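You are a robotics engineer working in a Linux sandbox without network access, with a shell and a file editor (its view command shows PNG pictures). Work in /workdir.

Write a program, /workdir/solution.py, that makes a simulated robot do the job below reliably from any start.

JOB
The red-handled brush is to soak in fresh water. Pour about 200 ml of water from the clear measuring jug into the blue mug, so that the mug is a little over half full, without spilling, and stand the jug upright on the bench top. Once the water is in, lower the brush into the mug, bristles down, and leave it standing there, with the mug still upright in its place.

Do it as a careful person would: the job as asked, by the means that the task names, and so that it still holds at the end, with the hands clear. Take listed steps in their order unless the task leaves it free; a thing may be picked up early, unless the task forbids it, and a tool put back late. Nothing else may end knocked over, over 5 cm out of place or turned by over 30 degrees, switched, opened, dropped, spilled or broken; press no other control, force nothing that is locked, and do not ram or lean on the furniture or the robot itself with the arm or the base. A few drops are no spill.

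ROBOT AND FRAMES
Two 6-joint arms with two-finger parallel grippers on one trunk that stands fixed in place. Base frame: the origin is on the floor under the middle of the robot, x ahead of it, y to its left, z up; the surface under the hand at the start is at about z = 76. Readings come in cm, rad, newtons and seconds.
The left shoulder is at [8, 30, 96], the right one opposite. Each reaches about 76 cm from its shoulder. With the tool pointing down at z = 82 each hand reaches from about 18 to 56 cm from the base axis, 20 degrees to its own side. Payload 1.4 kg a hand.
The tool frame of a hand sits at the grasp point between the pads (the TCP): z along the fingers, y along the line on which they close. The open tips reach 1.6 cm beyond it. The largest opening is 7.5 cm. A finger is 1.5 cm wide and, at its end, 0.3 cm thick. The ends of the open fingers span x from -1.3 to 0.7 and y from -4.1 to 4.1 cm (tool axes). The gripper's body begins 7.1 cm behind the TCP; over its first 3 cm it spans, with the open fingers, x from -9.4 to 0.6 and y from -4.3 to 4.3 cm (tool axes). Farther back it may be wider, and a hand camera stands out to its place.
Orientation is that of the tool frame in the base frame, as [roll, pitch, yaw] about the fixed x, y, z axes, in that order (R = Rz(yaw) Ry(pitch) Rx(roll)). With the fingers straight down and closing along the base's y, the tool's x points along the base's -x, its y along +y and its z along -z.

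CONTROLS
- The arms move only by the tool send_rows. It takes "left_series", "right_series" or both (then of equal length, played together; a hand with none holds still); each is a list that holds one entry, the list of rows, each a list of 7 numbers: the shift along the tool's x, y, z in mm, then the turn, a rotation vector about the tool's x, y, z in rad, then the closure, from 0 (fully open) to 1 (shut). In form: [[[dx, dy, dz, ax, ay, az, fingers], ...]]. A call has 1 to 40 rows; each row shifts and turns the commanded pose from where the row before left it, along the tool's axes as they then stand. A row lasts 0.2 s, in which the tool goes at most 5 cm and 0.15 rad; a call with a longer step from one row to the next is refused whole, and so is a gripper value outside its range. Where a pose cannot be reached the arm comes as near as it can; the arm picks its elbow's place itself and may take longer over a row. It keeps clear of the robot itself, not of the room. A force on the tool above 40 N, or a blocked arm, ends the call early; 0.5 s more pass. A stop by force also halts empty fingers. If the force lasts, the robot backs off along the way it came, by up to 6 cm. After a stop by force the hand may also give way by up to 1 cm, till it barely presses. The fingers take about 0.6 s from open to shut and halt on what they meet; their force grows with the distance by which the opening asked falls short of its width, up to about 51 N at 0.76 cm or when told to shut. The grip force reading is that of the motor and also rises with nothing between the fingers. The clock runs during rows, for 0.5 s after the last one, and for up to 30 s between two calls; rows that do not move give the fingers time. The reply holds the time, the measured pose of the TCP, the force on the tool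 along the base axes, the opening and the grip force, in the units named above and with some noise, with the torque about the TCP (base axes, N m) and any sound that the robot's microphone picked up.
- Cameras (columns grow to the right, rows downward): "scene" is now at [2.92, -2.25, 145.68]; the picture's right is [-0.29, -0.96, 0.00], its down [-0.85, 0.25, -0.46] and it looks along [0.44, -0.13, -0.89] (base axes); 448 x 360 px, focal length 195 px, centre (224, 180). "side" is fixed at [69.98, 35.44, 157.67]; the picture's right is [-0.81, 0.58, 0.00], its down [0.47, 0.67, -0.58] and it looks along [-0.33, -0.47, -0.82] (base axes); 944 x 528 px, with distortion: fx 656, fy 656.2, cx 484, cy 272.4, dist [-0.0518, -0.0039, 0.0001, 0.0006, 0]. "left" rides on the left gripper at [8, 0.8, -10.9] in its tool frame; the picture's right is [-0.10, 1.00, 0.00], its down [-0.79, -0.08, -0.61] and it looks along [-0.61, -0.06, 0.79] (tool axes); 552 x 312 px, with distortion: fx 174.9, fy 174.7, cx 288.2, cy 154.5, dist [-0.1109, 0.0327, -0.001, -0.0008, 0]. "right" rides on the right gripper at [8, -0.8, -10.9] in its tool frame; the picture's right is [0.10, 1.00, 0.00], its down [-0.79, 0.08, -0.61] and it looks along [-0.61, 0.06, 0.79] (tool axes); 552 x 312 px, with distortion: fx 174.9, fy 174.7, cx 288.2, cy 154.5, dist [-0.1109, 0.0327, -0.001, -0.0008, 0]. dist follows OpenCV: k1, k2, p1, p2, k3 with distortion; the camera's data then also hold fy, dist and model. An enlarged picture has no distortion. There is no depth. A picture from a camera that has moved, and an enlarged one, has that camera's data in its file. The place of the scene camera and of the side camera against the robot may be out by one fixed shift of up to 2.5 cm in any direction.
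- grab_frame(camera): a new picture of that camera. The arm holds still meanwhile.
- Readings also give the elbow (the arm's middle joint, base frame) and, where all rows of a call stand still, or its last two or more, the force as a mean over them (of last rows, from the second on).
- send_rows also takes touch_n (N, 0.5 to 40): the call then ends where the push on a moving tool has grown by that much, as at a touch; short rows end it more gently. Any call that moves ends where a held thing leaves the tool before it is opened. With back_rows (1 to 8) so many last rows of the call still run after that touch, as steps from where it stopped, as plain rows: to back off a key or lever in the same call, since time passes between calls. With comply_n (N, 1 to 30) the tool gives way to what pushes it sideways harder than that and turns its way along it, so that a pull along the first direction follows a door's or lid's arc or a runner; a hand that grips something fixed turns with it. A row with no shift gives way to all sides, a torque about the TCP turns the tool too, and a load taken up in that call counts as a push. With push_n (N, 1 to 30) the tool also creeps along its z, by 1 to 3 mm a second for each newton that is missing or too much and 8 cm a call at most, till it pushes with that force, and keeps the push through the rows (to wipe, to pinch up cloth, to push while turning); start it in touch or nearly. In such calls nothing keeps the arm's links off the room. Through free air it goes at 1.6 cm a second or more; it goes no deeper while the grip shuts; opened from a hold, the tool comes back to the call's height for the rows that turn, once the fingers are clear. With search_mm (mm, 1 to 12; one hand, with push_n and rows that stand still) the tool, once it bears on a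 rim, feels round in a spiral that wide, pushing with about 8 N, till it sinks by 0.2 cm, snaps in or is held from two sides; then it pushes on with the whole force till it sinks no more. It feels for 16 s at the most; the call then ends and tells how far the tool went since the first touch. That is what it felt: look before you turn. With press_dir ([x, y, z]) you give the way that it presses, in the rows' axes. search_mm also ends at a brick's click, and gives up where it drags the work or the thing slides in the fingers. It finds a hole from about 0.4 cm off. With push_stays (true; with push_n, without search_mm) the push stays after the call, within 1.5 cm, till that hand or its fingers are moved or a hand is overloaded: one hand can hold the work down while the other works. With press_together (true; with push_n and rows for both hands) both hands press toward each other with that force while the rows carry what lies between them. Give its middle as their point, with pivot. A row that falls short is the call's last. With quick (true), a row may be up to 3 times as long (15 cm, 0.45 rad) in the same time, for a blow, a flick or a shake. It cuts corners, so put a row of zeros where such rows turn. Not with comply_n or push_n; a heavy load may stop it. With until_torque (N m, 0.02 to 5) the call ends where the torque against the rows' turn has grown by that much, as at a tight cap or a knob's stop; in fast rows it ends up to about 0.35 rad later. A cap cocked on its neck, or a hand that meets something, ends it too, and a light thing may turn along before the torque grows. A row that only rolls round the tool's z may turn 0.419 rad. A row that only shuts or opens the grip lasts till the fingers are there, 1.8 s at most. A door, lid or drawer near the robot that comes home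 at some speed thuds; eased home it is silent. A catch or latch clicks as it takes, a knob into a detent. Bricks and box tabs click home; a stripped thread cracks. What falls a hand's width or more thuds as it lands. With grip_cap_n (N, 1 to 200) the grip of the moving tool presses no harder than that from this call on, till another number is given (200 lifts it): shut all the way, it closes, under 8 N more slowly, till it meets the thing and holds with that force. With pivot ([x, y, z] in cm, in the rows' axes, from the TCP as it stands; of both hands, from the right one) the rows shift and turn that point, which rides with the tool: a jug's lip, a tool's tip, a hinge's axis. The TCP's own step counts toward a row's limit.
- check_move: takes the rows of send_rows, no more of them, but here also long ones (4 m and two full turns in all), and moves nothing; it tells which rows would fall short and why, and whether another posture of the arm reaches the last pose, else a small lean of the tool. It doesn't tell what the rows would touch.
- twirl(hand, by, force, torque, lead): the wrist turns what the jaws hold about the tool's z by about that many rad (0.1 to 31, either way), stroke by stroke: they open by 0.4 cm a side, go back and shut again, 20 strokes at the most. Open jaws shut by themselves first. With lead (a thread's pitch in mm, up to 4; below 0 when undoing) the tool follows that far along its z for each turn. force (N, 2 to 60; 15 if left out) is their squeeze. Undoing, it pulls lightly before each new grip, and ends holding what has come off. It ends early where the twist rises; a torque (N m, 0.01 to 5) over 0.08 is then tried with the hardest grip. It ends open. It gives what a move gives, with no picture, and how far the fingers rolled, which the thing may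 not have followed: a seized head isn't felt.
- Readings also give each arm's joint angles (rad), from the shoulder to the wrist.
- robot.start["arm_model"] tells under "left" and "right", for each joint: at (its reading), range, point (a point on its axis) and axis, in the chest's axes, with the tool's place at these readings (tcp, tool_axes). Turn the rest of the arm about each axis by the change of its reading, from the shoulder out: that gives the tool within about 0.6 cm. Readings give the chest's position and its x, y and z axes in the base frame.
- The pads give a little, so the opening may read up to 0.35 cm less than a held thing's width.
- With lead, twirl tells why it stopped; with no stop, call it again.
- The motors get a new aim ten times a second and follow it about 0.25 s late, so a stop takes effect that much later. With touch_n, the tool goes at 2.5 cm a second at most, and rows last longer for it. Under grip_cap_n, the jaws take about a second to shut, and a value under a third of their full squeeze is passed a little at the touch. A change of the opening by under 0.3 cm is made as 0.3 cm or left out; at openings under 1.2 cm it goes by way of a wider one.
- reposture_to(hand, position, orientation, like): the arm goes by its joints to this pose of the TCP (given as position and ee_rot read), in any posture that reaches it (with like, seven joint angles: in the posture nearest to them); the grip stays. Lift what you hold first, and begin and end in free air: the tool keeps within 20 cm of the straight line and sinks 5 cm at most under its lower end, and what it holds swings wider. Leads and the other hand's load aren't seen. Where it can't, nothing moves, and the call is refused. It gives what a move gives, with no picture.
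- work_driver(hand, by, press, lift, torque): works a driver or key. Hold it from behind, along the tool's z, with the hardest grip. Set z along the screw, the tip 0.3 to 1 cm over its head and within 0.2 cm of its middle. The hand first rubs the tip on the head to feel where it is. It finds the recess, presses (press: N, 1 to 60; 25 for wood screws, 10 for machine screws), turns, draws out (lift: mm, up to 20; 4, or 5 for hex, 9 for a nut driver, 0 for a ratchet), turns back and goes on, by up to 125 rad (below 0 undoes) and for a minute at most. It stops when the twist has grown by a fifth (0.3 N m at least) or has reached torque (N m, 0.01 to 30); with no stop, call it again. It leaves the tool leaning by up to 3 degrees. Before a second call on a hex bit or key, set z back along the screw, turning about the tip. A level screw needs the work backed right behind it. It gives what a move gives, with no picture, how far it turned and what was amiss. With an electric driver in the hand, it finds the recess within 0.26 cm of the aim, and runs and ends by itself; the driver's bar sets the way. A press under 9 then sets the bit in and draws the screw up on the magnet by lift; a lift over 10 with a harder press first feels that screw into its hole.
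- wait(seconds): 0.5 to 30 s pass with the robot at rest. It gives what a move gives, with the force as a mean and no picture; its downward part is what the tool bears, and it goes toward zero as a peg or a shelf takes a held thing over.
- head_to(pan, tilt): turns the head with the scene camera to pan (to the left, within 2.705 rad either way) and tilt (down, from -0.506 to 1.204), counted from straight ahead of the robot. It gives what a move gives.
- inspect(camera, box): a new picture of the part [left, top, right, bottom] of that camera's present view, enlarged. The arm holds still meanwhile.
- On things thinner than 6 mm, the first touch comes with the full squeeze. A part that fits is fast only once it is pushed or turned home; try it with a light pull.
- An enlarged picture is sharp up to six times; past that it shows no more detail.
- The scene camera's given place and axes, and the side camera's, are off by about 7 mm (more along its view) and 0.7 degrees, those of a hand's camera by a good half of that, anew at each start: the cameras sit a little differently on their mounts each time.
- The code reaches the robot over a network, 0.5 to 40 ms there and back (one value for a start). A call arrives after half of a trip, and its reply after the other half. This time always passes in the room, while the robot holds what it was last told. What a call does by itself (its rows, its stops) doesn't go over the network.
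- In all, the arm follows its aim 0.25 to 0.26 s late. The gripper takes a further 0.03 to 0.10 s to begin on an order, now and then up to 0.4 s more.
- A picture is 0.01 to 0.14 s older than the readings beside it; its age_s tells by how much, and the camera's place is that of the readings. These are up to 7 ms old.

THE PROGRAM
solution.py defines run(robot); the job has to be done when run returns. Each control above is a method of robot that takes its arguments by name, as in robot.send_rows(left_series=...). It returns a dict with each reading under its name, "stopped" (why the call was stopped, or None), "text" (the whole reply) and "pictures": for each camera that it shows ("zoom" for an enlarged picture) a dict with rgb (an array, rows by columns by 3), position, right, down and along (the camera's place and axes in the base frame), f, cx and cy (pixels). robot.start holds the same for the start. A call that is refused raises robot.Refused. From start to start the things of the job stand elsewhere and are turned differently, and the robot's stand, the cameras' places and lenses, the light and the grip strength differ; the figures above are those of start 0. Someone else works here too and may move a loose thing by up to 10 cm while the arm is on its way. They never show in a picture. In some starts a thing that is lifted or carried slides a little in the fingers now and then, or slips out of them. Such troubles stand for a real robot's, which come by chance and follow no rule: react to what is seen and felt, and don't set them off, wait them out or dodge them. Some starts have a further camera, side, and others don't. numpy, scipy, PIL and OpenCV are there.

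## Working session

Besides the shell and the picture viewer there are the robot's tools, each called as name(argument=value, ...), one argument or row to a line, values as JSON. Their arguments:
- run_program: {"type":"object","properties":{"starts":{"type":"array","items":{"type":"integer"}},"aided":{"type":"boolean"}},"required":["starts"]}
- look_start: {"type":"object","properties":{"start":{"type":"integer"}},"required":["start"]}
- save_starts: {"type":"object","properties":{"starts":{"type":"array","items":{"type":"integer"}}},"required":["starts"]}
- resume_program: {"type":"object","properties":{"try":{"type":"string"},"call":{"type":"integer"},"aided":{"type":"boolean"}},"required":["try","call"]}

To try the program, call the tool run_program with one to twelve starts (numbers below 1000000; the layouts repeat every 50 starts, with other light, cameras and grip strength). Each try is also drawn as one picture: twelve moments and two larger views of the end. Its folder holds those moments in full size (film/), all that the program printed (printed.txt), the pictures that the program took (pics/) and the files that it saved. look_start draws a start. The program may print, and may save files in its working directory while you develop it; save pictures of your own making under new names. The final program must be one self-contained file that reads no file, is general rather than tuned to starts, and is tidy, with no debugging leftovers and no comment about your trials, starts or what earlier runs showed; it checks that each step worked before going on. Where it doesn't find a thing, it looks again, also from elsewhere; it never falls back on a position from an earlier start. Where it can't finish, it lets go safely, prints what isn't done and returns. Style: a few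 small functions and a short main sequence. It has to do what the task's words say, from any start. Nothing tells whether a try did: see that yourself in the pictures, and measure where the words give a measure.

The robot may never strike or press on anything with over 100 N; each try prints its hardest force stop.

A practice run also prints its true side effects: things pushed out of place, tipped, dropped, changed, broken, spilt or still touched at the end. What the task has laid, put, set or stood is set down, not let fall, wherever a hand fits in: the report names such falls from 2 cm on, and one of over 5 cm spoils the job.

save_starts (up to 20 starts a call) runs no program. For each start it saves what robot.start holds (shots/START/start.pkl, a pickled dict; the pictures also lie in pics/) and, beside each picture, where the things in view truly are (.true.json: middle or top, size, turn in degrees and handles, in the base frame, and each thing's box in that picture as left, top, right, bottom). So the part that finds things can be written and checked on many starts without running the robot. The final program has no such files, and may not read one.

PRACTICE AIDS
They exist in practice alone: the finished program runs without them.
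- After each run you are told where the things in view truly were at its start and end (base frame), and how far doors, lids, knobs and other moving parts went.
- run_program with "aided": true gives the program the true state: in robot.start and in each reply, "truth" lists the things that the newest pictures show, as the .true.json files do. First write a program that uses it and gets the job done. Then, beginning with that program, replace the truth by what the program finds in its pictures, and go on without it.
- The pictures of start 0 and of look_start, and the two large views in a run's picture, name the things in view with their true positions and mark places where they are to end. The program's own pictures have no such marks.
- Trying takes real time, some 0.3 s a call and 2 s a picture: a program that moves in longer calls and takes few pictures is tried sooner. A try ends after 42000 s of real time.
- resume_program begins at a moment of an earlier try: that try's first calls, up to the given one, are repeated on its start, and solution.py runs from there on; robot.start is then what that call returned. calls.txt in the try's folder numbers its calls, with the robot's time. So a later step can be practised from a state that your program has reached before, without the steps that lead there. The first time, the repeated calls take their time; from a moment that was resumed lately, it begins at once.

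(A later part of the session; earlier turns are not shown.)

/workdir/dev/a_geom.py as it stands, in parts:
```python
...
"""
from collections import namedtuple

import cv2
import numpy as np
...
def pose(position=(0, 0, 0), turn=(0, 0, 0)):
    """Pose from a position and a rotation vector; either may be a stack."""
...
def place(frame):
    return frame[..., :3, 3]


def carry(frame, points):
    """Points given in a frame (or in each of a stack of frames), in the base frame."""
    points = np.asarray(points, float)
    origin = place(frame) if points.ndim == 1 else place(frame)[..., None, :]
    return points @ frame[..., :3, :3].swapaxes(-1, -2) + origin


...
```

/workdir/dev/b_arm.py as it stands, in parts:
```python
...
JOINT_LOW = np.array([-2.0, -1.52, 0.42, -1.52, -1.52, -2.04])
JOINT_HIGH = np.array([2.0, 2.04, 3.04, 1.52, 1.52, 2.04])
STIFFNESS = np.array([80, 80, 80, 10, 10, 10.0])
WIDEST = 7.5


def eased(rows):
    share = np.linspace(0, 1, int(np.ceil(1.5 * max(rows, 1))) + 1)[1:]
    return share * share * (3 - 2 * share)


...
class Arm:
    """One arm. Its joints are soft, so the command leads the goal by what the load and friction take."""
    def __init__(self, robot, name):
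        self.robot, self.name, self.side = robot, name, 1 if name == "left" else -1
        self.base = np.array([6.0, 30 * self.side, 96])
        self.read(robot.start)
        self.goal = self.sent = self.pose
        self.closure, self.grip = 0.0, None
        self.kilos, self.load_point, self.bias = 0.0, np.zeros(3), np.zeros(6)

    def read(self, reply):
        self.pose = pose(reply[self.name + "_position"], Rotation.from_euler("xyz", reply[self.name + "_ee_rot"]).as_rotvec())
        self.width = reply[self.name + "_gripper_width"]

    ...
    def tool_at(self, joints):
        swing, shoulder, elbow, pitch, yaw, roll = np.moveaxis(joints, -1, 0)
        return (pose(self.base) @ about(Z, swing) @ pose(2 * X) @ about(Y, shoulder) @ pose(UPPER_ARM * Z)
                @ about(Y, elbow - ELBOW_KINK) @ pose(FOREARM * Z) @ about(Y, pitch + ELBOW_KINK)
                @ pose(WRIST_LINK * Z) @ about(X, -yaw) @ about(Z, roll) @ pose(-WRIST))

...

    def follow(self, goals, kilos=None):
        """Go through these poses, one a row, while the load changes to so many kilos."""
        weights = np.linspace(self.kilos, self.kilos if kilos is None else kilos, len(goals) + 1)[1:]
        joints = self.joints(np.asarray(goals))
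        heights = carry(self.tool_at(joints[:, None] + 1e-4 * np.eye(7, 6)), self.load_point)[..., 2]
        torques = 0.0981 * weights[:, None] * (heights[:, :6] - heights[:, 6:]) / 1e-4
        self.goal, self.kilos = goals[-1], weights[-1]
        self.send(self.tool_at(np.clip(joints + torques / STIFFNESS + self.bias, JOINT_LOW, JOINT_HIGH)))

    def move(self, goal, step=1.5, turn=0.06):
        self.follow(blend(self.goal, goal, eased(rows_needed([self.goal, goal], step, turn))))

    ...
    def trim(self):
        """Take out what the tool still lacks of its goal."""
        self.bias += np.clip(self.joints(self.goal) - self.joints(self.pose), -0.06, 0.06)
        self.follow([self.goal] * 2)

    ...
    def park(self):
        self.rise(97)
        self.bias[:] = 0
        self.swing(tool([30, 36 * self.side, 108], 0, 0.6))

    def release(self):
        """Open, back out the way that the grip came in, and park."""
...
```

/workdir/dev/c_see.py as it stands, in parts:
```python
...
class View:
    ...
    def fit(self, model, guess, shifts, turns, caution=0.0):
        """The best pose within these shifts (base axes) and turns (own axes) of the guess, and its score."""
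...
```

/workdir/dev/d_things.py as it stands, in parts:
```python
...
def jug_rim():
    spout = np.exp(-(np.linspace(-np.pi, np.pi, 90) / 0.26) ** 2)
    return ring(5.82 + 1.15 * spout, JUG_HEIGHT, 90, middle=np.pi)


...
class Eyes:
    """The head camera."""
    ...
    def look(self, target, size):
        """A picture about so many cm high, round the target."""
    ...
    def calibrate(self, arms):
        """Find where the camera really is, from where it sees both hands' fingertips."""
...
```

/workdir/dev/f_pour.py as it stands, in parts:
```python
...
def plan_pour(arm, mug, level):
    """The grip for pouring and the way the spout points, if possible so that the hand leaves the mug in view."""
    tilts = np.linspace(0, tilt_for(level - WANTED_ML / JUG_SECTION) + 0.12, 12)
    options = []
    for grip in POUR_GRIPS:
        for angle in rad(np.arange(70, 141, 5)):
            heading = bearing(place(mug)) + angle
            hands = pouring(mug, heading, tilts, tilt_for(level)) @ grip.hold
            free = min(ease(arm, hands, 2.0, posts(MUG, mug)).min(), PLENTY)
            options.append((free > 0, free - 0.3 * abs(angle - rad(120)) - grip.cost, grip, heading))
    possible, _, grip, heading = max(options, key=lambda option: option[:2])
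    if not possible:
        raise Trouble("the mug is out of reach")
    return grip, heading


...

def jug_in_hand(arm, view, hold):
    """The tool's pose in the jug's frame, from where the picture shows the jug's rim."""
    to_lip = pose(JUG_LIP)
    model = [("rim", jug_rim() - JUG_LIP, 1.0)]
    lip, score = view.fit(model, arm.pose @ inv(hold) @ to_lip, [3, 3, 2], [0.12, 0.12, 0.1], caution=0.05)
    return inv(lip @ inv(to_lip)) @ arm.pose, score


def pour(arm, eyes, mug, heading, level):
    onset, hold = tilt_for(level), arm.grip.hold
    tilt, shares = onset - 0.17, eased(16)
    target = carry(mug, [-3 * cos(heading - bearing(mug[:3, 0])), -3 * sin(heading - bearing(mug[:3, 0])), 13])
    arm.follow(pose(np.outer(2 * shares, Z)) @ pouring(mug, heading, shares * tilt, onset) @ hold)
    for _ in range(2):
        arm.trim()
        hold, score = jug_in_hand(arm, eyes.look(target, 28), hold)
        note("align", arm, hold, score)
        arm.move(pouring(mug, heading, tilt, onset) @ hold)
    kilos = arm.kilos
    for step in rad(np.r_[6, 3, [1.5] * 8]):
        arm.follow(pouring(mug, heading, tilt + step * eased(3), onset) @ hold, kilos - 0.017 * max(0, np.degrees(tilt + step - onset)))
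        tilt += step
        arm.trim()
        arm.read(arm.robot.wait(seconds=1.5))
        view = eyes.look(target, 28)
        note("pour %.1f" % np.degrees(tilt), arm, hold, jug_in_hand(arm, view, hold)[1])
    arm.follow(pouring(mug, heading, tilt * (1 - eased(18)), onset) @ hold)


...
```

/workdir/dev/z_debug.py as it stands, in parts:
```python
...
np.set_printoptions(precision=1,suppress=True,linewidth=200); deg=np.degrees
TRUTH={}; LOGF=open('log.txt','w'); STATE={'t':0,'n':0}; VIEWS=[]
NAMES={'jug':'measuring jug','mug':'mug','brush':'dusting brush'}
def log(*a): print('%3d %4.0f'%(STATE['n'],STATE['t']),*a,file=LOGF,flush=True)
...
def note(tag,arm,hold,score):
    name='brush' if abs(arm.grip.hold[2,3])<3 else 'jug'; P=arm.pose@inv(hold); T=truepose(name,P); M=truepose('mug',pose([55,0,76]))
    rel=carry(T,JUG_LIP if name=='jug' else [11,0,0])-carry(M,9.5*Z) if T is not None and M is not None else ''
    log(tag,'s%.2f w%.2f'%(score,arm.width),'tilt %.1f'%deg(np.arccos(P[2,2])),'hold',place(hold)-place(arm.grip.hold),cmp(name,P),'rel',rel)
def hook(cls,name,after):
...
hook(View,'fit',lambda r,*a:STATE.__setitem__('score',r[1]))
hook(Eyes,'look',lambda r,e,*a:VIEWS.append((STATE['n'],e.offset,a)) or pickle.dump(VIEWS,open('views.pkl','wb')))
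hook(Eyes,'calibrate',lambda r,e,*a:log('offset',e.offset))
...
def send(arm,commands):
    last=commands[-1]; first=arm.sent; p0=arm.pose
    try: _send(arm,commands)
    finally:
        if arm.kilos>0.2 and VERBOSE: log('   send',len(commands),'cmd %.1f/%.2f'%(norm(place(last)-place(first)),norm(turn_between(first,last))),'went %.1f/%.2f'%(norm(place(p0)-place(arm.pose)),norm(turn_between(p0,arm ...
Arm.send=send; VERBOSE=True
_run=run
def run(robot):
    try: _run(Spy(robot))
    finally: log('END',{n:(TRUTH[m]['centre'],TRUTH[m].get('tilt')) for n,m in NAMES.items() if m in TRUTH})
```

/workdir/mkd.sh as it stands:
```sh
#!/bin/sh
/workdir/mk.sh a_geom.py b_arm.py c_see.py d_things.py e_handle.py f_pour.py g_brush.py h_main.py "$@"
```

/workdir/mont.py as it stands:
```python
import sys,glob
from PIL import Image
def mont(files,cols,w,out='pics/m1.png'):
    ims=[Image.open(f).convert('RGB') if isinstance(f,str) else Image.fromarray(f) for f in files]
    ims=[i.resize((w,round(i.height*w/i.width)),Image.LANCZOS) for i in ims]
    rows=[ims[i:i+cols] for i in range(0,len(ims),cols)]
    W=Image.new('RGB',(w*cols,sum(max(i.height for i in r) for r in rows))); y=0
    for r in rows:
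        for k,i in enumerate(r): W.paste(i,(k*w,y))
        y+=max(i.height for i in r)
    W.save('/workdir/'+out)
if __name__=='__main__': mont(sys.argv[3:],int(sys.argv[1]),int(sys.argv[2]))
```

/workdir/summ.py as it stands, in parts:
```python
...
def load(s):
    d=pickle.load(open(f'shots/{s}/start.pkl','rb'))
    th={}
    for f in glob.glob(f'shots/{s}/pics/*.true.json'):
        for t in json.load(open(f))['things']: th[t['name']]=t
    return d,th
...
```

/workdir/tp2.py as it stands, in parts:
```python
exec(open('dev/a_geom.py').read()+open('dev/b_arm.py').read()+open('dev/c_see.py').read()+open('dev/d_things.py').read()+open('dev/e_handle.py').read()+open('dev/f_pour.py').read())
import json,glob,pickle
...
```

View /workdir/pics/m1.png

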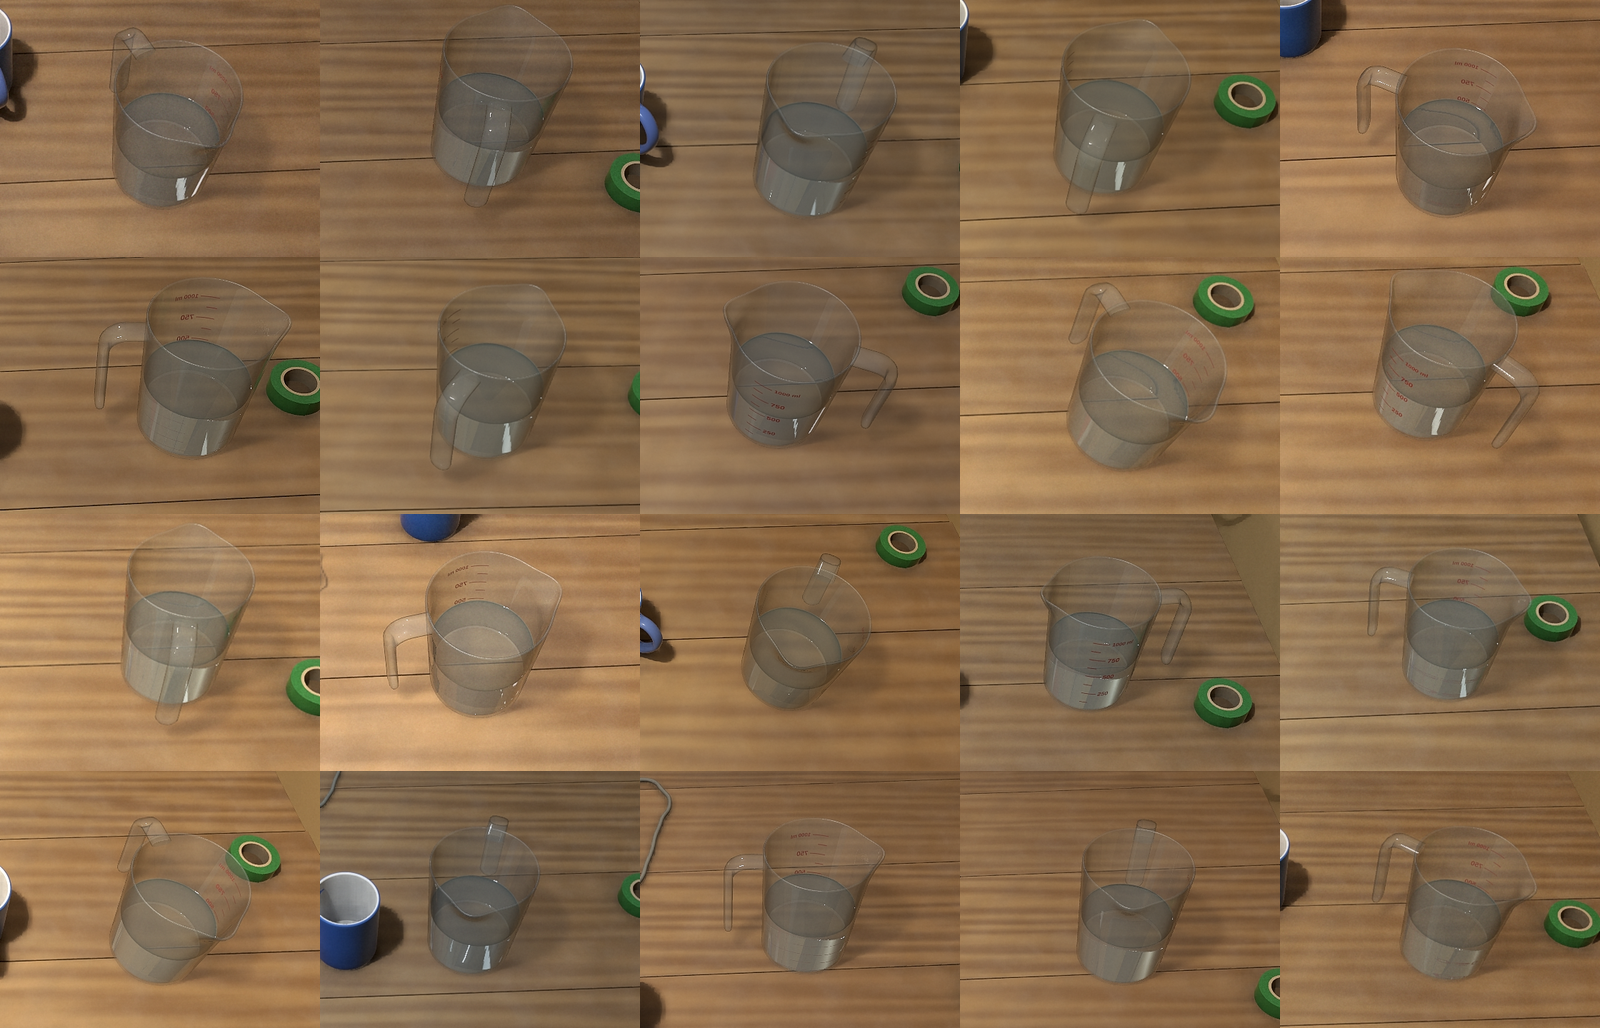

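```bash
cd /workdir && python - <<'E'
s=open('dev/b_arm.py').read()
s=s.replace("""STIFFNESS = np.array([80, 80, 80, 10, 10, 10.0])
""","""STIFFNESS = np.array([80, 80, 80, 10, 10, 10.0])
FRICTION = np.array([0.003, 0.009, 0.007, 0.007, 0.005, 0.004])
LOAD_FRICTION = np.array([0, 0.15, 0.16, 0, 0, 0])
""")
old=s[s.index("    def follow("):s.index("    def move(")]
new='''    def sag(self, joints, kilos):
        """By how much the joints give way under the load."""
        heights = carry(self.tool_at(joints[..., None, :] + 1e-4 * np.eye(7, 6)), self.load_point)[..., 2]
        return 0.0981 * np.asarray(kilos)[..., None] * (heights[..., :6] - heights[..., 6:]) / 1e-4 / STIFFNESS

    def follow(self, goals, kilos=None):
        """Go through these poses, one a row, while the load changes to so many kilos.

        At the end the command eases back and friction helps to hold the load, as an arm that
        rests 8 cm short of its command counts as blocked.
        """
        weights = np.linspace(self.kilos, self.kilos if kilos is None else kilos, len(goals) + 1)[1:]
        joints = self.joints(np.asarray(goals))
        sag = self.sag(joints, weights)
        friction = FRICTION + LOAD_FRICTION * abs(sag)
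        start = self.joints(self.goal if len(goals) > 1 else self.pose)
        ways = list(accumulate(np.diff(joints, axis=0, prepend=[start]), lambda way, step: np.clip(way + step / 0.003, -1, 1), initial=0))[1:]
        driven = joints + sag + self.bias + friction * ways
        resting = joints[-1] + sag[-1] + self.bias - 0.7 * friction[-1] * np.clip(sag[-1] / 0.03, -1, 1)
        self.goal, self.kilos = goals[-1], weights[-1]
        self.send(self.tool_at(np.clip([*driven, driven[-1], resting], JOINT_LOW, JOINT_HIGH)))

'''
s=s.replace(old,new)
s=s.replace("        self.follow([self.goal] * 2)","        self.follow([self.goal])")
s=s.replace("""                self.goal = self.sent = self.pose
""","""                joints = self.joints(self.pose)
                self.goal, self.sent = self.pose, self.tool_at(joints + 0.8 * self.sag(joints, self.kilos * (self.width > 0.1)))
""")
open('dev/b_arm.py','w').write(s)
s=open('dev/a_geom.py').read()
s=s.replace("from collections import namedtuple\n","from collections import namedtuple\nfrom itertools import accumulate\n")
open('dev/a_geom.py','w').write(s)
s=open('dev/f_pour.py').read()
s=s.replace("rad(np.arange(70, 141, 5))","rad(np.arange(80, 131, 5))").replace("free - 0.3 * abs(angle - rad(120)) - grip.cost","free - 0.6 * abs(angle - rad(95)) - grip.cost")
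s=s.replace(" + 1.5)\n"," + 0.5)\n")
old=s[s.index("def jug_in_hand"):s.index("def pour(")]
new='''def jug_in_hand(arm, view):
    """The tool's pose in the jug's frame, from where the picture shows the jug's rim."""
    grasp = pose(place(arm.grip.hold))
    model = [("rim", jug_rim()[12:-12] - place(grasp), 1.0)]
    seen, score = view.fit(model, arm.pose @ inv(arm.grip.hold) @ grasp, [2, 2, 2], [0.2, 0.3, 0.25], caution=0.08)
    return inv(seen @ inv(grasp)) @ arm.pose, score


'''
s=s.replace(old,new)
s=s.replace("jug_in_hand(arm, eyes.look(target, 28), hold)","jug_in_hand(arm, eyes.look(target, 28))").replace("jug_in_hand(arm, view, hold)","jug_in_hand(arm, view)")
s=s.replace("onset - 0.17, eased(16)","onset - 0.24, eased(16)").replace("rad(np.r_[6, 3, [1.5] * 8])","rad(np.r_[8, 4, [2] * 7])")
s=s.replace("""        tilt += step
        arm.trim()
""","""        tilt += step
""")
s=s.replace("""jug_in_hand(arm, view)[1])
""","""jug_in_hand(arm, view)[1])
        eyes.look(carry(mug, 7 * Z), 22)
""")
open('dev/f_pour.py','w').write(s)
s=open('dev/z_debug.py').read()
s=s.replace("""    log(tag,""","""    DATA.append(dict(tag=tag,pose=arm.pose,hold=arm.grip.hold,est=hold,T=T,M=M,view=VIEWS[-1][3],offset=VIEWS[-1][1],target=VIEWS[-1][2][0])); pickle.dump(DATA,open('data.pkl','wb'))
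    log(tag,""").replace("VIEWS=[]","VIEWS=[]; DATA=[]")
s=s.replace("VIEWS.append((STATE['n'],e.offset,a)) or","VIEWS.append((STATE['n'],e.offset,a,r.picture)) or")
s=s.replace("'hold',place(hold)-place(arm.grip.hold),","'lead %.1f'%norm(place(arm.sent)-place(arm.pose)),'err',place(arm.pose)-place(arm.goal),")
s=s.replace("VERBOSE=True","VERBOSE=False")
s=s.replace("        if arm.kilos>0.2 and VERBOSE:","        STATE['lead']=max(STATE.get('lead',0),norm(place(last)-place(arm.pose)))\n        if arm.kilos>0.2 and VERBOSE:")
s=s.replace("log('END',","log('END lead %.1f'%STATE.get('lead',0),")
open('dev/z_debug.py','w').write(s)
E
cat > dev/h_main.py <<'E'
def run(robot):
    arms = [Arm(robot, "right"), Arm(robot, "left")]
    for arm in arms:
        arm.park()
    eyes = Eyes(robot)
    eyes.calibrate(arms)
    for step in (fill_mug, stand_brush):
        for _ in range(3):
            try:
                step(arms, eyes)
                break
            except Trouble as trouble:
                log("TROUBLE", trouble)
                if max(arm.width for arm in arms if arm.grip is not None or arm is arms[0]) > 0.15:
                    return
                for arm in arms:
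                    arm.release()


E
./mkd.sh z_debug.py; python -c "import ast;ast.parse(open('solution.py').read())"
```

```text
(no output)
```

run_program(
  starts=[49,0,7],
  aided=true,
)

```text
start 49: the program ran to its end; ended at 148 s after 98 calls; force stops 0; side effects: dust brush is still touched; picture: runs/024_start49/film.png
truly, at the start (base frame, cm): measuring jug middle [53.5, -20.3, 83.2], turned -70.0 degrees; mug middle [60.2, -1.8, 80.7], turned 104.0 degrees; wooden bench top top [68.0, 25.0, 76.0], turned -90.0 degrees; dusting brush middle [35.9, 12.0, 76.8], turned -113.0 degrees; insulating tape middle [54.0, -45.0, 76.9], turned -90.0 degrees; right bench drawer middle [45.4, -11.0, 63.6], slid to 0.0 (shut 0.0, open 34.0); white fan head middle [75.5, 44.0, 92.0], turned -152.0 degrees; white guard nut middle [75.5, 44.0, 84.6], turned -152.0 degrees; rear fan guard middle [75.5, 44.0, 80.9], turned -152.0 degrees; swing knob middle [71.5, 51.5, 95.5], slid to 0.0 (shut 0.0, open 0.8); motor shaft middle [75.5, 44.0, 80.6], turned to 0.0 degrees (shut 0.0, open 360.0); black speed dial middle [79.0, 26.5, 91.8], turned to 0.0 degrees (shut 0.0, open 135.0); left bench drawer middle [45.4, 61.0, 63.6], slid to 0.0 (shut 0.0, open 34.0); neck bracket middle [79.6, 36.3, 91.7], turned to -0.0 degrees (shut 0.0, open 35.0); round fan neck middle [82.3, 31.1, 91.8], turned -152.0 degrees; grey motor lead middle [81.0, 33.7, 100.9]
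truly, at the end (base frame, cm): measuring jug middle [54.6, -20.8, 83.2], turned -65.0 degrees; mug middle [60.2, -1.8, 80.7], turned 104.0 degrees; wooden bench top top [68.0, 25.0, 76.0], turned -90.0 degrees; dusting brush middle [39.0, 6.5, 77.0], turned -91.0 degrees; right bench drawer middle [45.4, -11.0, 63.6], slid to 0.0 (shut 0.0, open 34.0); insulating tape middle [54.0, -45.0, 76.9], turned -90.0 degrees; black speed dial middle [79.0, 26.5, 91.8], turned to 0.0 degrees (shut 0.0, open 135.0)
truly, parts that move: right bench drawer slides from 0 (shut) to 340 (open) mm: 0 at the start, 0 to 0 on the way, 0 at the end; swing knob slides from 0 (shut) to 8 (open) mm: 0 at the start, 0 to 0 on the way, 0 at the end; motor shaft turns from 0 (shut) to 360 (open) degrees: 0 at the start, 0 to 0 on the way, 0 at the end; black speed dial turns from 0 (shut) to 135 (open) degrees: 0 at the start, 0 to 0 on the way, 0 at the end; left bench drawer slides from 0 (shut) to 340 (open) mm: 0 at the start, 0 to 0 on the way, 0 at the end; neck bracket turns from 0 (shut) to 35 (open) degrees: -0 at the start, -0 to -0 on the way, -0 at the end

start 0: the program ran to its end; ended at 185 s after 117 calls; force stops 0; side effects: none; picture: runs/024_start0/film.png
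truly, at the start (base frame, cm): measuring jug middle [48.2, -16.4, 83.2], turned 23.0 degrees; mug middle [58.1, 1.5, 80.7], turned -159.0 degrees; wooden bench top top [73.0, 25.0, 76.0], turned -90.0 degrees; dusting brush middle [53.0, 12.0, 76.8], turned -180.0 degrees; insulating tape middle [59.0, -45.0, 76.9], turned -90.0 degrees; right bench drawer middle [50.4, -11.0, 63.6], slid to 0.0 (shut 0.0, open 34.0); left bench drawer middle [50.4, 61.0, 63.6], slid to 0.0 (shut 0.0, open 34.0); swing knob middle [76.5, 51.5, 95.5], slid to 0.0 (shut 0.0, open 0.8); white fan head middle [80.5, 44.0, 92.0], turned -152.0 degrees; white guard nut middle [80.5, 44.0, 84.6], turned -152.0 degrees; rear fan guard middle [80.5, 44.0, 80.9], turned -152.0 degrees; motor shaft middle [80.5, 44.0, 80.6], turned to 0.0 degrees (shut 0.0, open 360.0); black speed dial middle [84.0, 26.5, 91.8], turned to 0.0 degrees (shut 0.0, open 135.0)
truly, at the end (base frame, cm): measuring jug middle [60.9, -20.6, 83.2], turned -89.0 degrees; mug middle [58.1, 1.5, 80.7], turned -159.0 degrees; wooden bench top top [73.0, 25.0, 76.0], turned -90.0 degrees; dusting brush middle [53.0, 17.5, 76.8], turned 179.0 degrees; right bench drawer middle [50.4, -11.0, 63.6], slid to 0.0 (shut 0.0, open 34.0); black speed dial middle [84.0, 26.5, 91.8], turned to 0.0 degrees (shut 0.0, open 135.0); grey fan plug middle [88.7, 6.5, 77.0], turned -110.0 degrees; round fan neck middle [87.3, 31.1, 91.8], turned -152.0 degrees; neck bracket middle [84.6, 36.3, 91.7], turned to -0.0 degrees (shut 0.0, open 35.0); white neck cover middle [92.0, 22.4, 91.8], turned -152.0 degrees; rear fan guard middle [80.5, 44.0, 80.9], turned -152.0 degrees; insulating tape middle [59.0, -45.0, 76.9], turned -90.0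 degrees; white fan head middle [80.5, 44.0, 92.0], turned -152.0 degrees; grey motor lead middle [86.0, 33.7, 100.9]
truly, parts that move: right bench drawer slides from 0 (shut) to 340 (open) mm: 0 at the start, 0 to 0 on the way, 0 at the end; left bench drawer slides from 0 (shut) to 340 (open) mm: 0 at the start, 0 to 0 on the way, 0 at the end; swing knob slides from 0 (shut) to 8 (open) mm: 0 at the start, 0 to 0 on the way, 0 at the end; motor shaft turns from 0 (shut) to 360 (open) degrees: 0 at the start, 0 to 0 on the way, 0 at the end; black speed dial turns from 0 (shut) to 135 (open) degrees: 0 at the start, 0 to 0 on the way, 0 at the end; neck bracket turns from 0 (shut) to 35 (open) degrees: -0 at the start, -0 to -0 on the way, -0 at the end

start 7: the program ran to its end; ended at 105 s after 55 calls; force stops 0; side effects: water jug tipped; water jug is still touched; picture: runs/024_start7/film.png
truly, at the start (base frame, cm): measuring jug middle [48.4, -25.9, 83.2], turned -142.0 degrees; mug middle [69.9, 8.8, 80.7], turned 171.0 degrees; wooden bench top top [78.0, 30.0, 76.0], turned -90.0 degrees; dusting brush middle [53.1, 5.2, 76.8], turned -75.0 degrees; insulating tape middle [64.0, -40.0, 76.9], turned -90.0 degrees; right bench drawer middle [55.4, -6.0, 63.6], slid to 0.0 (shut 0.0, open 34.0)
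truly, at the end (base frame, cm): measuring jug middle [73.2, -5.5, 85.5], turned -66.0 degrees; mug middle [69.9, 8.9, 80.7], turned 171.0 degrees; wooden bench top top [78.0, 30.0, 76.0], turned -90.0 degrees; dusting brush middle [53.1, 5.2, 76.8], turned -75.0 degrees; grey fan plug middle [93.7, 11.5, 77.0], turned -110.0 degrees; right bench drawer middle [55.4, -6.0, 63.6], slid to 0.0 (shut 0.0, open 34.0); insulating tape middle [64.0, -40.0, 76.9], turned -90.0 degrees; grey fan cord middle [100.1, 17.7, 78.0]; black speed dial middle [89.0, 31.5, 91.8], turned to 0.0 degrees (shut 0.0, open 135.0)
truly, parts that move: right bench drawer slides from 0 (shut) to 340 (open) mm: 0 at the start, 0 to 0 on the way, 0 at the end; black speed dial turns from 0 (shut) to 135 (open) degrees: 0 at the start, 0 to 0 on the way, 0 at the end
```

```bash
cd /workdir && cat runs/024_start49/log.txt | cut -c1-190
```

```text
 14   30 offset [-1.9 -0.7  0.2]
 16   30 check mug s0.77 (60.1 -3.9 76.0 105) true-est pt [ 0.6  0.3 -0. ] rot [ 0. -0.  0.] tilt 0
 18   30 check jug s0.76 (52.4 -19.3 76.0 -71) true-est pt [ 0.5  0.5 -0.1] rot [ 0. -0.  1.] tilt 0
 18   30 level 6.80
 18   30 pour plan side1/15 95
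 22   39 check jug s0.84 (52.4 -19.3 76.0 -71) true-est pt [ 0.5  0.5 -0.1] rot [ 0. -0.  1.] tilt 0
 27   47 held jug side1/15 w0.99 err [0.1 0.4 0.6] true-est pt [ 0.3  0.7 -1.3] rot [-2. -4.  2.] tilt 2
 29   51 held jug side1/15 w0.97 err [-0.1  0.  -0.1] true-est pt [ 0.1  0.7 -2.3] rot [-1. -7.  2.] tilt 7
 33   60 align s0.23 w0.97 tilt 27.2 lead 5.9 err [0.  0.1 0. ] true-est pt [-0.7 -2.6 -5. ] rot [  4. -13.   3.] tilt 41 rel [-2.4 -3.4  5. ]
 36   64 align s0.29 w0.97 tilt 48.2 lead 5.2 err [0.1 0.1 0.2] true-est pt [ 0.5  0.5 -0.4] rot [ 3. -0.  1.] tilt 48 rel [-0.4 -5.3  1. ]
 40   70 pour 42.0 s0.38 w0.97 tilt 42.0 lead 5.8 err [ 0.  -0.   0.1] true-est pt [ 0.8  0.6 -0.3] rot [ 0. -0.  1.] tilt 42 rel [ 0.4 -0.4  4.7]
 44   75 pour 46.0 s0.41 w0.97 tilt 45.9 lead 5.7 err [ 0.  -0.   0.1] true-est pt [ 0.7  0.6 -0.3] rot [ 0. -0.  1.] tilt 46 rel [ 0.4 -0.4  4.2]
 48   79 pour 48.0 s0.38 w0.97 tilt 47.9 lead 5.5 err [-0.   0.   0.2] true-est pt [ 0.8  0.6 -0.2] rot [-0.  0.  1.] tilt 48 rel [ 0.5 -0.3  4.1]
 52   83 pour 50.0 s0.44 w0.97 tilt 50.2 lead 5.4 err [-0.1 -0.  -0.1] true-est pt [ 0.9  0.6 -0.3] rot [0. 0. 1.] tilt 50 rel [ 0.3 -0.4  3.5]
 56   87 pour 52.0 s0.44 w0.97 tilt 52.6 lead 5.3 err [-0.1 -0.1 -0.4] true-est pt [ 1.2  0.6 -0.4] rot [-3. -0.  1.] tilt 53 rel [ 0.7 -0.5  2.9]
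 60   92 pour 54.0 s0.46 w0.97 tilt 54.5 lead 4.9 err [-0.1 -0.1 -0.4] true-est pt [ 1.3  0.6 -0.3] rot [-4. -0.  1.] tilt 55 rel [ 0.7 -0.5  3. ]
 64   96 pour 56.0 s0.48 w0.97 tilt 56.3 lead 4.5 err [-0.1 -0.1 -0.3] true-est pt [ 1.1  0.6 -0.4] rot [-2. -0.  1.] tilt 57 rel [ 0.5 -0.5  2.9]
 68  100 pour 58.0 s0.46 w0.97 tilt 58.4 lead 4.2 err [-0.1 -0.1 -0.4] true-est pt [ 0.9  0.6 -0.5] rot [ 0. -1.  0.] tilt 59 rel [ 0.3 -0.5  2.8]
 72  104 pour 60.0 s0.48 w0.97 tilt 60.2 lead 3.7 err [-0.  -0.  -0.1] true-est pt [ 0.9  0.7 -0.2] rot [-1.  0.  1.] tilt 60 rel [ 0.4 -0.3  3.4]
 85  130 check mug s0.73 (60.1 -3.9 76.0 105) true-est pt [ 0.6  0.3 -0. ] rot [ 0. -0.  0.] tilt 0
 87  130 check jug s0.67 (53.4 -19.9 76.0 -66) true-est pt [ 0.5  0.5 -0.1] rot [ 0. -0.  1.] tilt 0
 89  130 check brush s0.67 (35.5 12.6 76.8 -112) true-est pt [ 0.3 -0.6 -0. ] rot [-0. -0. -0.] tilt 0
 93  139 check brush s0.48 (35.4 12.4 76.8 -113) true-est pt [ 0.4 -0.4 -0. ] rot [ 0. -0. -0.] tilt 0
 98  148 TROUBLE in check_hold the brush is not in the fingers
 98  148 TROUBLE the brush is not in the fingers
 98  148 END lead 6.3 {'jug': ([54.6, -20.8, 83.2], 0), 'mug': ([60.2, -1.8, 80.7], 0), 'brush': ([39.0, 6.5, 77.0], 7)}
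```

```bash
cd /workdir && cat runs/024_start0/log.txt runs/024_start7/log.txt | cut -c1-170; python - <<'E'
import pickle
from mont import mont
D=pickle.load(open('runs/024_start49/data.pkl','rb')); V=pickle.load(open('runs/024_start49/views.pkl','rb'))
ims=[d['view']['rgb'] for d in D[:3]]+[D[6]['view']['rgb']]+[v[3]['rgb'] for v in V if v[2][1]==22][1:13]
print(len(ims)); mont(ims,4,420)
E
```

```text
 14   31 offset [-1.7 -0.1  0.6]
 16   31 check mug s0.82 (60.0 2.3 76.0 -180) true-est pt [-0.1 -0.1 -0. ] rot [ 0. -0. 21.] tilt 0
 18   31 check jug s0.85 (46.8 -17.2 76.0 23) true-est pt [-0.1  0.3 -0.1] rot [-0. -0. -1.] tilt 0
 18   31 level 7.00
 18   31 pour plan side1/15 95
 18   31 shift right rim-63/25 [13.2 -0.8  0. ] -108
 22   38 check jug s0.75 (46.8 -17.2 76.0 22) true-est pt [-0.   0.2 -0.1] rot [ 0. -0.  0.] tilt 0
 27   47 held jug rim-63/25 w0.47 err [ 0.  -0.1 -0.1] true-est pt [ 0.1 -0.2  0.4] rot [0. 1. 2.] tilt 1
 29   50 held jug rim-63/25 w0.47 err [-0.3  0.  -0.6] true-est pt [ 0.1 -0.1  0.4] rot [-1.  1.  3.] tilt 2
 40   75 check mug s0.82 (60.0 2.3 76.0 -180) true-est pt [-0.1 -0.1 -0. ] rot [ 0. -0. 21.] tilt 0
 42   75 check jug s0.77 (60.9 -19.0 76.0 -91) true-est pt [-0.5  0.4 -0.1] rot [ 0. -0.  1.] tilt 0
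 42   75 level 6.85
 42   75 pour plan side1/15 95
 46   85 check jug s0.62 (61.0 -18.9 76.0 -91) true-est pt [-0.5  0.4 -0.1] rot [ 0. -0.  1.] tilt 0
 51   92 held jug side1/15 w0.97 err [-0.2  0.1 -0.3] true-est pt [-0.2  0.2  0.3] rot [0. 0. 1.] tilt 0
 53   96 held jug side1/15 w0.95 err [-0.2 -0.  -0.4] true-est pt [-0.1  0.1 -0.3] rot [-1. -1.  1.] tilt 2
 57  105 align s0.51 w0.95 tilt 36.3 lead 6.2 err [ 0.  -0.1  0.1] true-est pt [-0.2 -0.1 -0.1] rot [0. 1. 0.] tilt 35 rel [-0.1 -2.1  7.1]
 60  108 align s0.53 w0.95 tilt 35.1 lead 6.4 err [ 0.  -0.   0.1] true-est pt [-0.9 -0.   0.3] rot [-0.  2.  3.] tilt 33 rel [ 0.1 -2.   5.5]
 64  114 pour 41.8 s0.46 w0.95 tilt 41.5 lead 6.3 err [ 0.2 -0.1 -0.1] true-est pt [-0.9 -0.2  0.4] rot [1. 2. 2.] tilt 39 rel [-0.3 -0.9  5.3]
 68  118 pour 45.8 s0.42 w0.95 tilt 45.6 lead 6.0 err [ 0.1 -0.   0. ] true-est pt [-0.9 -0.2  0.4] rot [1. 3. 3.] tilt 43 rel [-0.4 -0.9  4.9]
 72  122 pour 47.8 s0.42 w0.95 tilt 47.5 lead 5.9 err [ 0.1 -0.2 -0. ] true-est pt [-0.7 -0.2  0.5] rot [-1.  3.  3.] tilt 45 rel [-0.2 -1.   4.7]
 76  126 pour 49.8 s0.46 w0.95 tilt 49.7 lead 5.8 err [ 0.1 -0.2 -0.3] true-est pt [-1.  -0.1  0.5] rot [1. 3. 3.] tilt 47 rel [-0.6 -0.9  4.2]
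 80  131 pour 51.8 s0.51 w0.95 tilt 52.0 lead 5.7 err [-0.  -0.1 -0.7] true-est pt [-0.2  0.1  0.4] rot [-3.  2.  2.] tilt 50 rel [ 0.  -0.8  3.5]
 84  135 pour 53.8 s0.51 w0.95 tilt 54.1 lead 5.7 err [-0.1 -0.3 -0.9] true-est pt [-0.8  0.   0.4] rot [-1.  2.  3.] tilt 52 rel [-0.8 -1.1  3.1]
 88  140 pour 55.8 s0.51 w0.95 tilt 56.2 lead 5.4 err [-0.2 -0.2 -1. ] true-est pt [-0.4  0.   0.5] rot [-3.  3.  3.] tilt 54 rel [-0.6 -1.   3. ]
 92  144 pour 57.8 s0.49 w0.95 tilt 58.2 lead 5.0 err [-0.2 -0.2 -1. ] true-est pt [-0.7  0.   0.4] rot [-0.  2.  2.] tilt 56 rel [-0.9 -1.   3.1]
 96  148 pour 59.8 s0.45 w0.95 tilt 60.0 lead 4.4 err [-0.  -0.1 -0.7] true-est pt [-0.5  0.   0.4] rot [-2.  2.  2.] tilt 58 rel [-0.4 -0.8  3.4]
109  174 check mug s0.78 (60.0 2.3 76.0 -180) true-est pt [-0.1 -0.1 -0. ] rot [ 0. -0. 21.] tilt 0
111  174 check jug s0.73 (61.1 -19.4 76.0 -89) true-est pt [-0.4  0.4 -0.1] rot [ 0. -0.  1.] tilt 0
113  174 check brush s0.79 (53.8 12.2 76.8 180) true-est pt [-0.8 -0.2 -0.1] rot [0. 0. 0.] tilt 0
113  174 shift left x3 a42 +1 [-9.8  1.8  0. ] 48
117  185 check brush s0.17 None
117  185 TROUBLE the brush is no longer where it was
117  185 END lead 6.9 {'jug': ([60.9, -20.6, 83.2], 0), 'mug': ([58.1, 1.5, 80.7], 0), 'brush': ([53.0, 17.5, 76.8], 0)}
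 14   30 offset [-1.   0.5 -1.5]
 16   30 check mug s0.75 (72.5 8.7 76.0 -175) true-est pt [-0.7 -0.1 -0. ] rot [ -0.  -0. -13.] tilt 0
 18   30 check jug s0.70 (49.4 -24.9 76.0 -141) true-est pt [ 0.3 -0.1 -0.1] rot [-0. -0. -1.] tilt 0
 18   30 level 6.95
 18   30 pour plan side1/5 95
 18   30 shift right rim-131/25 [10.6  2.9  0. ] 72
 22   38 check jug s0.68 (49.4 -24.9 76.0 -141) true-est pt [ 0.4 -0.1 -0.1] rot [-0. -0. -1.] tilt 0
 27   46 held jug rim-131/25 w0.43 err [ 0. -0.  0.] true-est pt [ 0.1 -0.3 -0. ] rot [ 1. -0. -5.] tilt 1
 29   50 held jug rim-131/25 w0.43 err [-0.  -0.1 -0.2] true-est pt [ 0.2 -0.3 -0.8] rot [-0. -1. -6.] tilt 1
 40   72 check mug s0.75 (72.5 8.6 76.0 -175) true-est pt [-0.7 -0.1 -0. ] rot [ -0.  -0. -13.] tilt 0
 42   72 check jug s0.70 (60.1 -22.4 76.0 -77) true-est pt [-0.   0.1 -0.1] rot [ 0. -0.  0.] tilt 0
 42   72 level 6.95
 42   72 pour plan side1/5 95
 46   82 check jug s0.72 (60.1 -22.4 76.0 -76) true-est pt [-0.   0.1 -0.1] rot [-0. -0.  0.] tilt 0
 51   89 held jug side1/5 w0.97 err [-0.1 -0.  -0.1] true-est pt [-0.3 -0.   0.3] rot [0. 0. 3.] tilt 0
 53   93 held jug side1/5 w0.97 err [ 0.2  0.  -0. ] true-est pt [-1.  -0.1 -0.1] rot [ 1. -0.  4.] tilt 1
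 55  105 STOPPED stopped in row 26 (right hand): the arm was blocked; the commanded pose is now the measured one
 55  105 TROUBLE the right arm stopped short: stopped in row 26 (right hand): the arm was blocked; the commanded pose is now the measured one
 55  105 END lead 14.3 {'jug': ([73.2, -5.5, 85.5], 38), 'mug': ([69.9, 8.9, 80.7], 0), 'brush': ([53.1, 5.2, 76.8], 0)}
14
```

View /workdir/pics/m1.png

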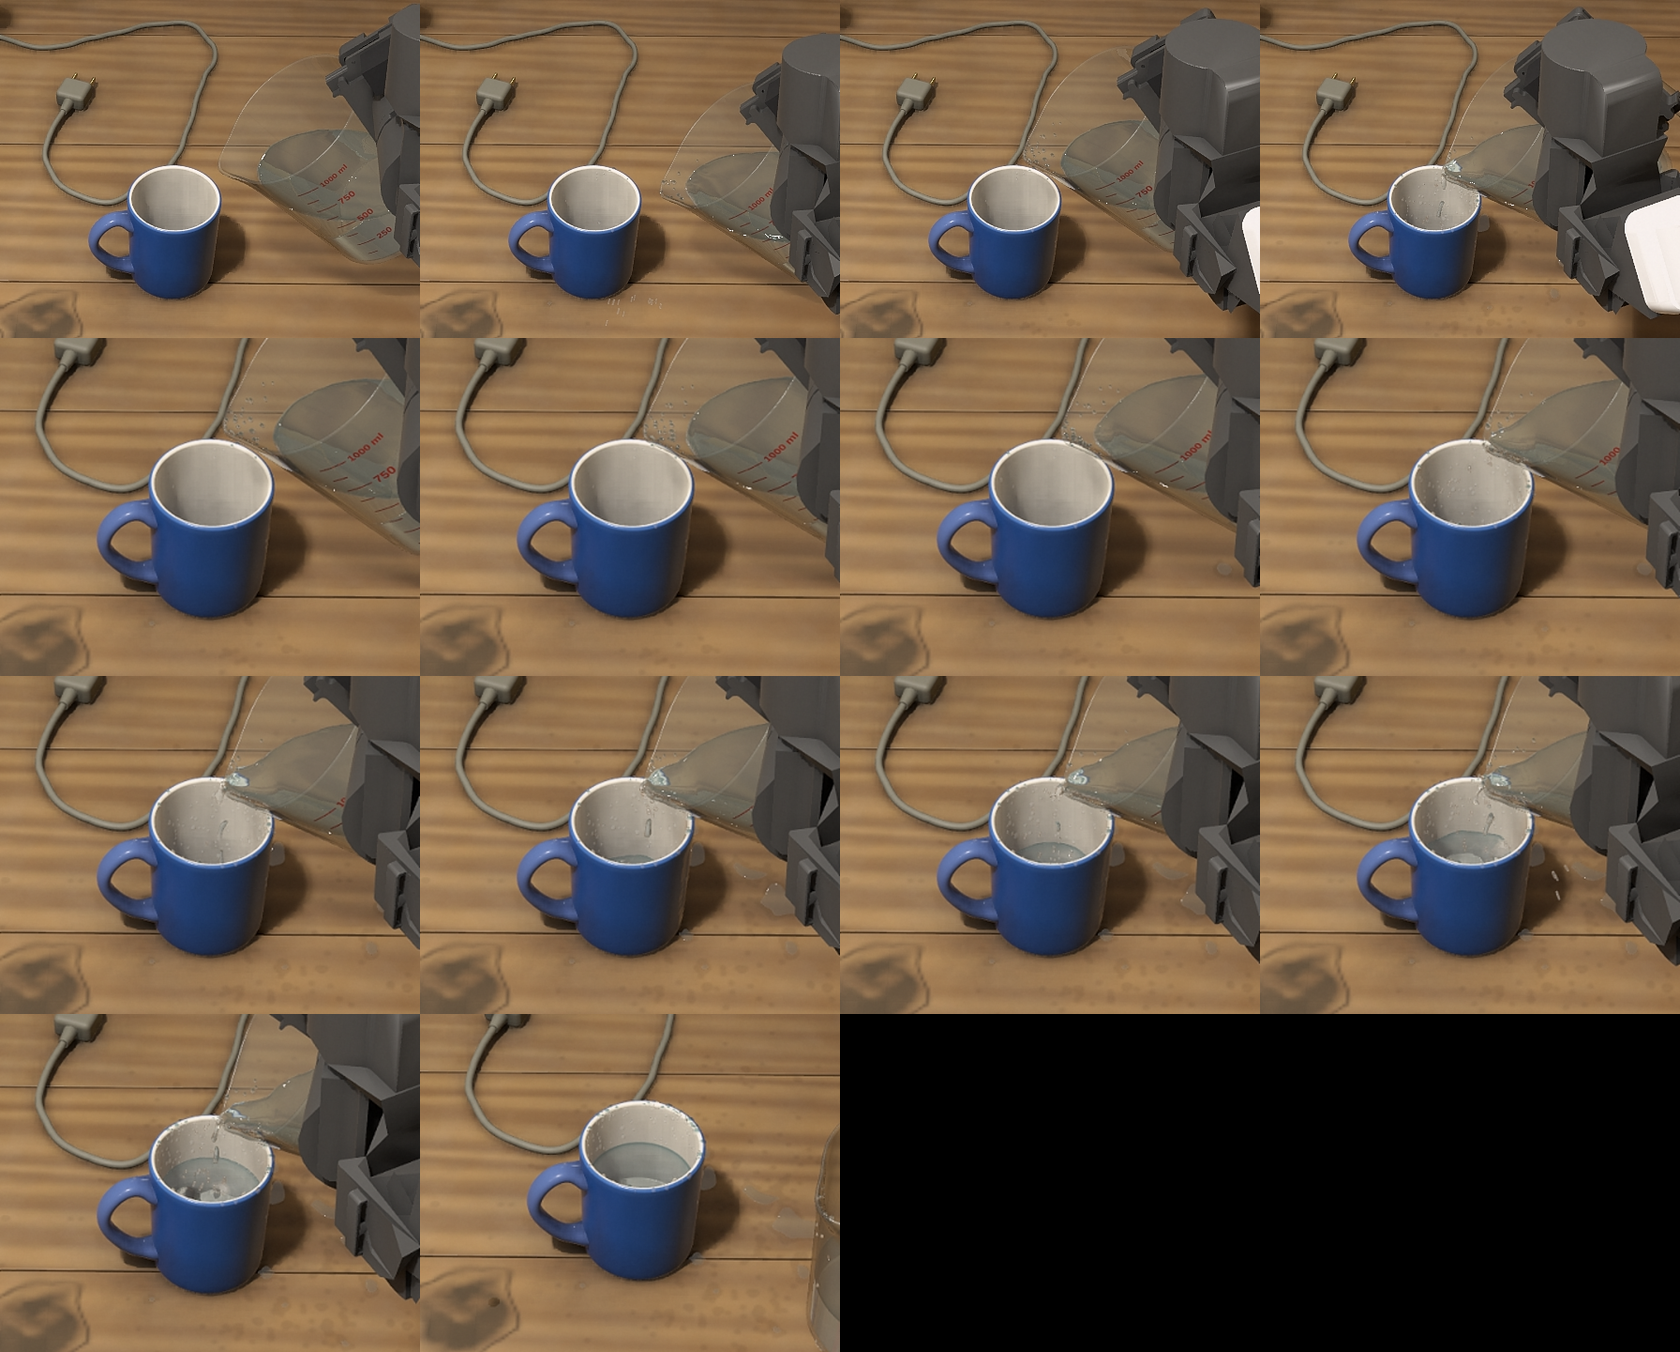

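```bash
cd /workdir && ls runs/024_start49/film | tail -4; tail -12 runs/024_start49/calls.txt; python mont.py 3 540 $(ls runs/024_start49/pics/*zoom.png | tail -2) $(ls runs/024_start49/film/* | tail -1) $(ls runs/024_start0/pics/*zoom.png | tail -2) $(ls runs/024_start7/film/* | tail -1)
```

```text
08_105s.png
09_119s.png
10_137s.png
11_148s.png
87 131.0 s inspect
88 131.3 s inspect
89 131.5 s inspect
90 136.6 s send_rows
91 138.1 s send_rows
92 139.2 s send_rows
93 139.2 s inspect
94 140.8 s send_rows
95 143.6 s send_rows
96 144.7 s send_rows
97 146.4 s send_rows
98 147.6 s send_rows
```

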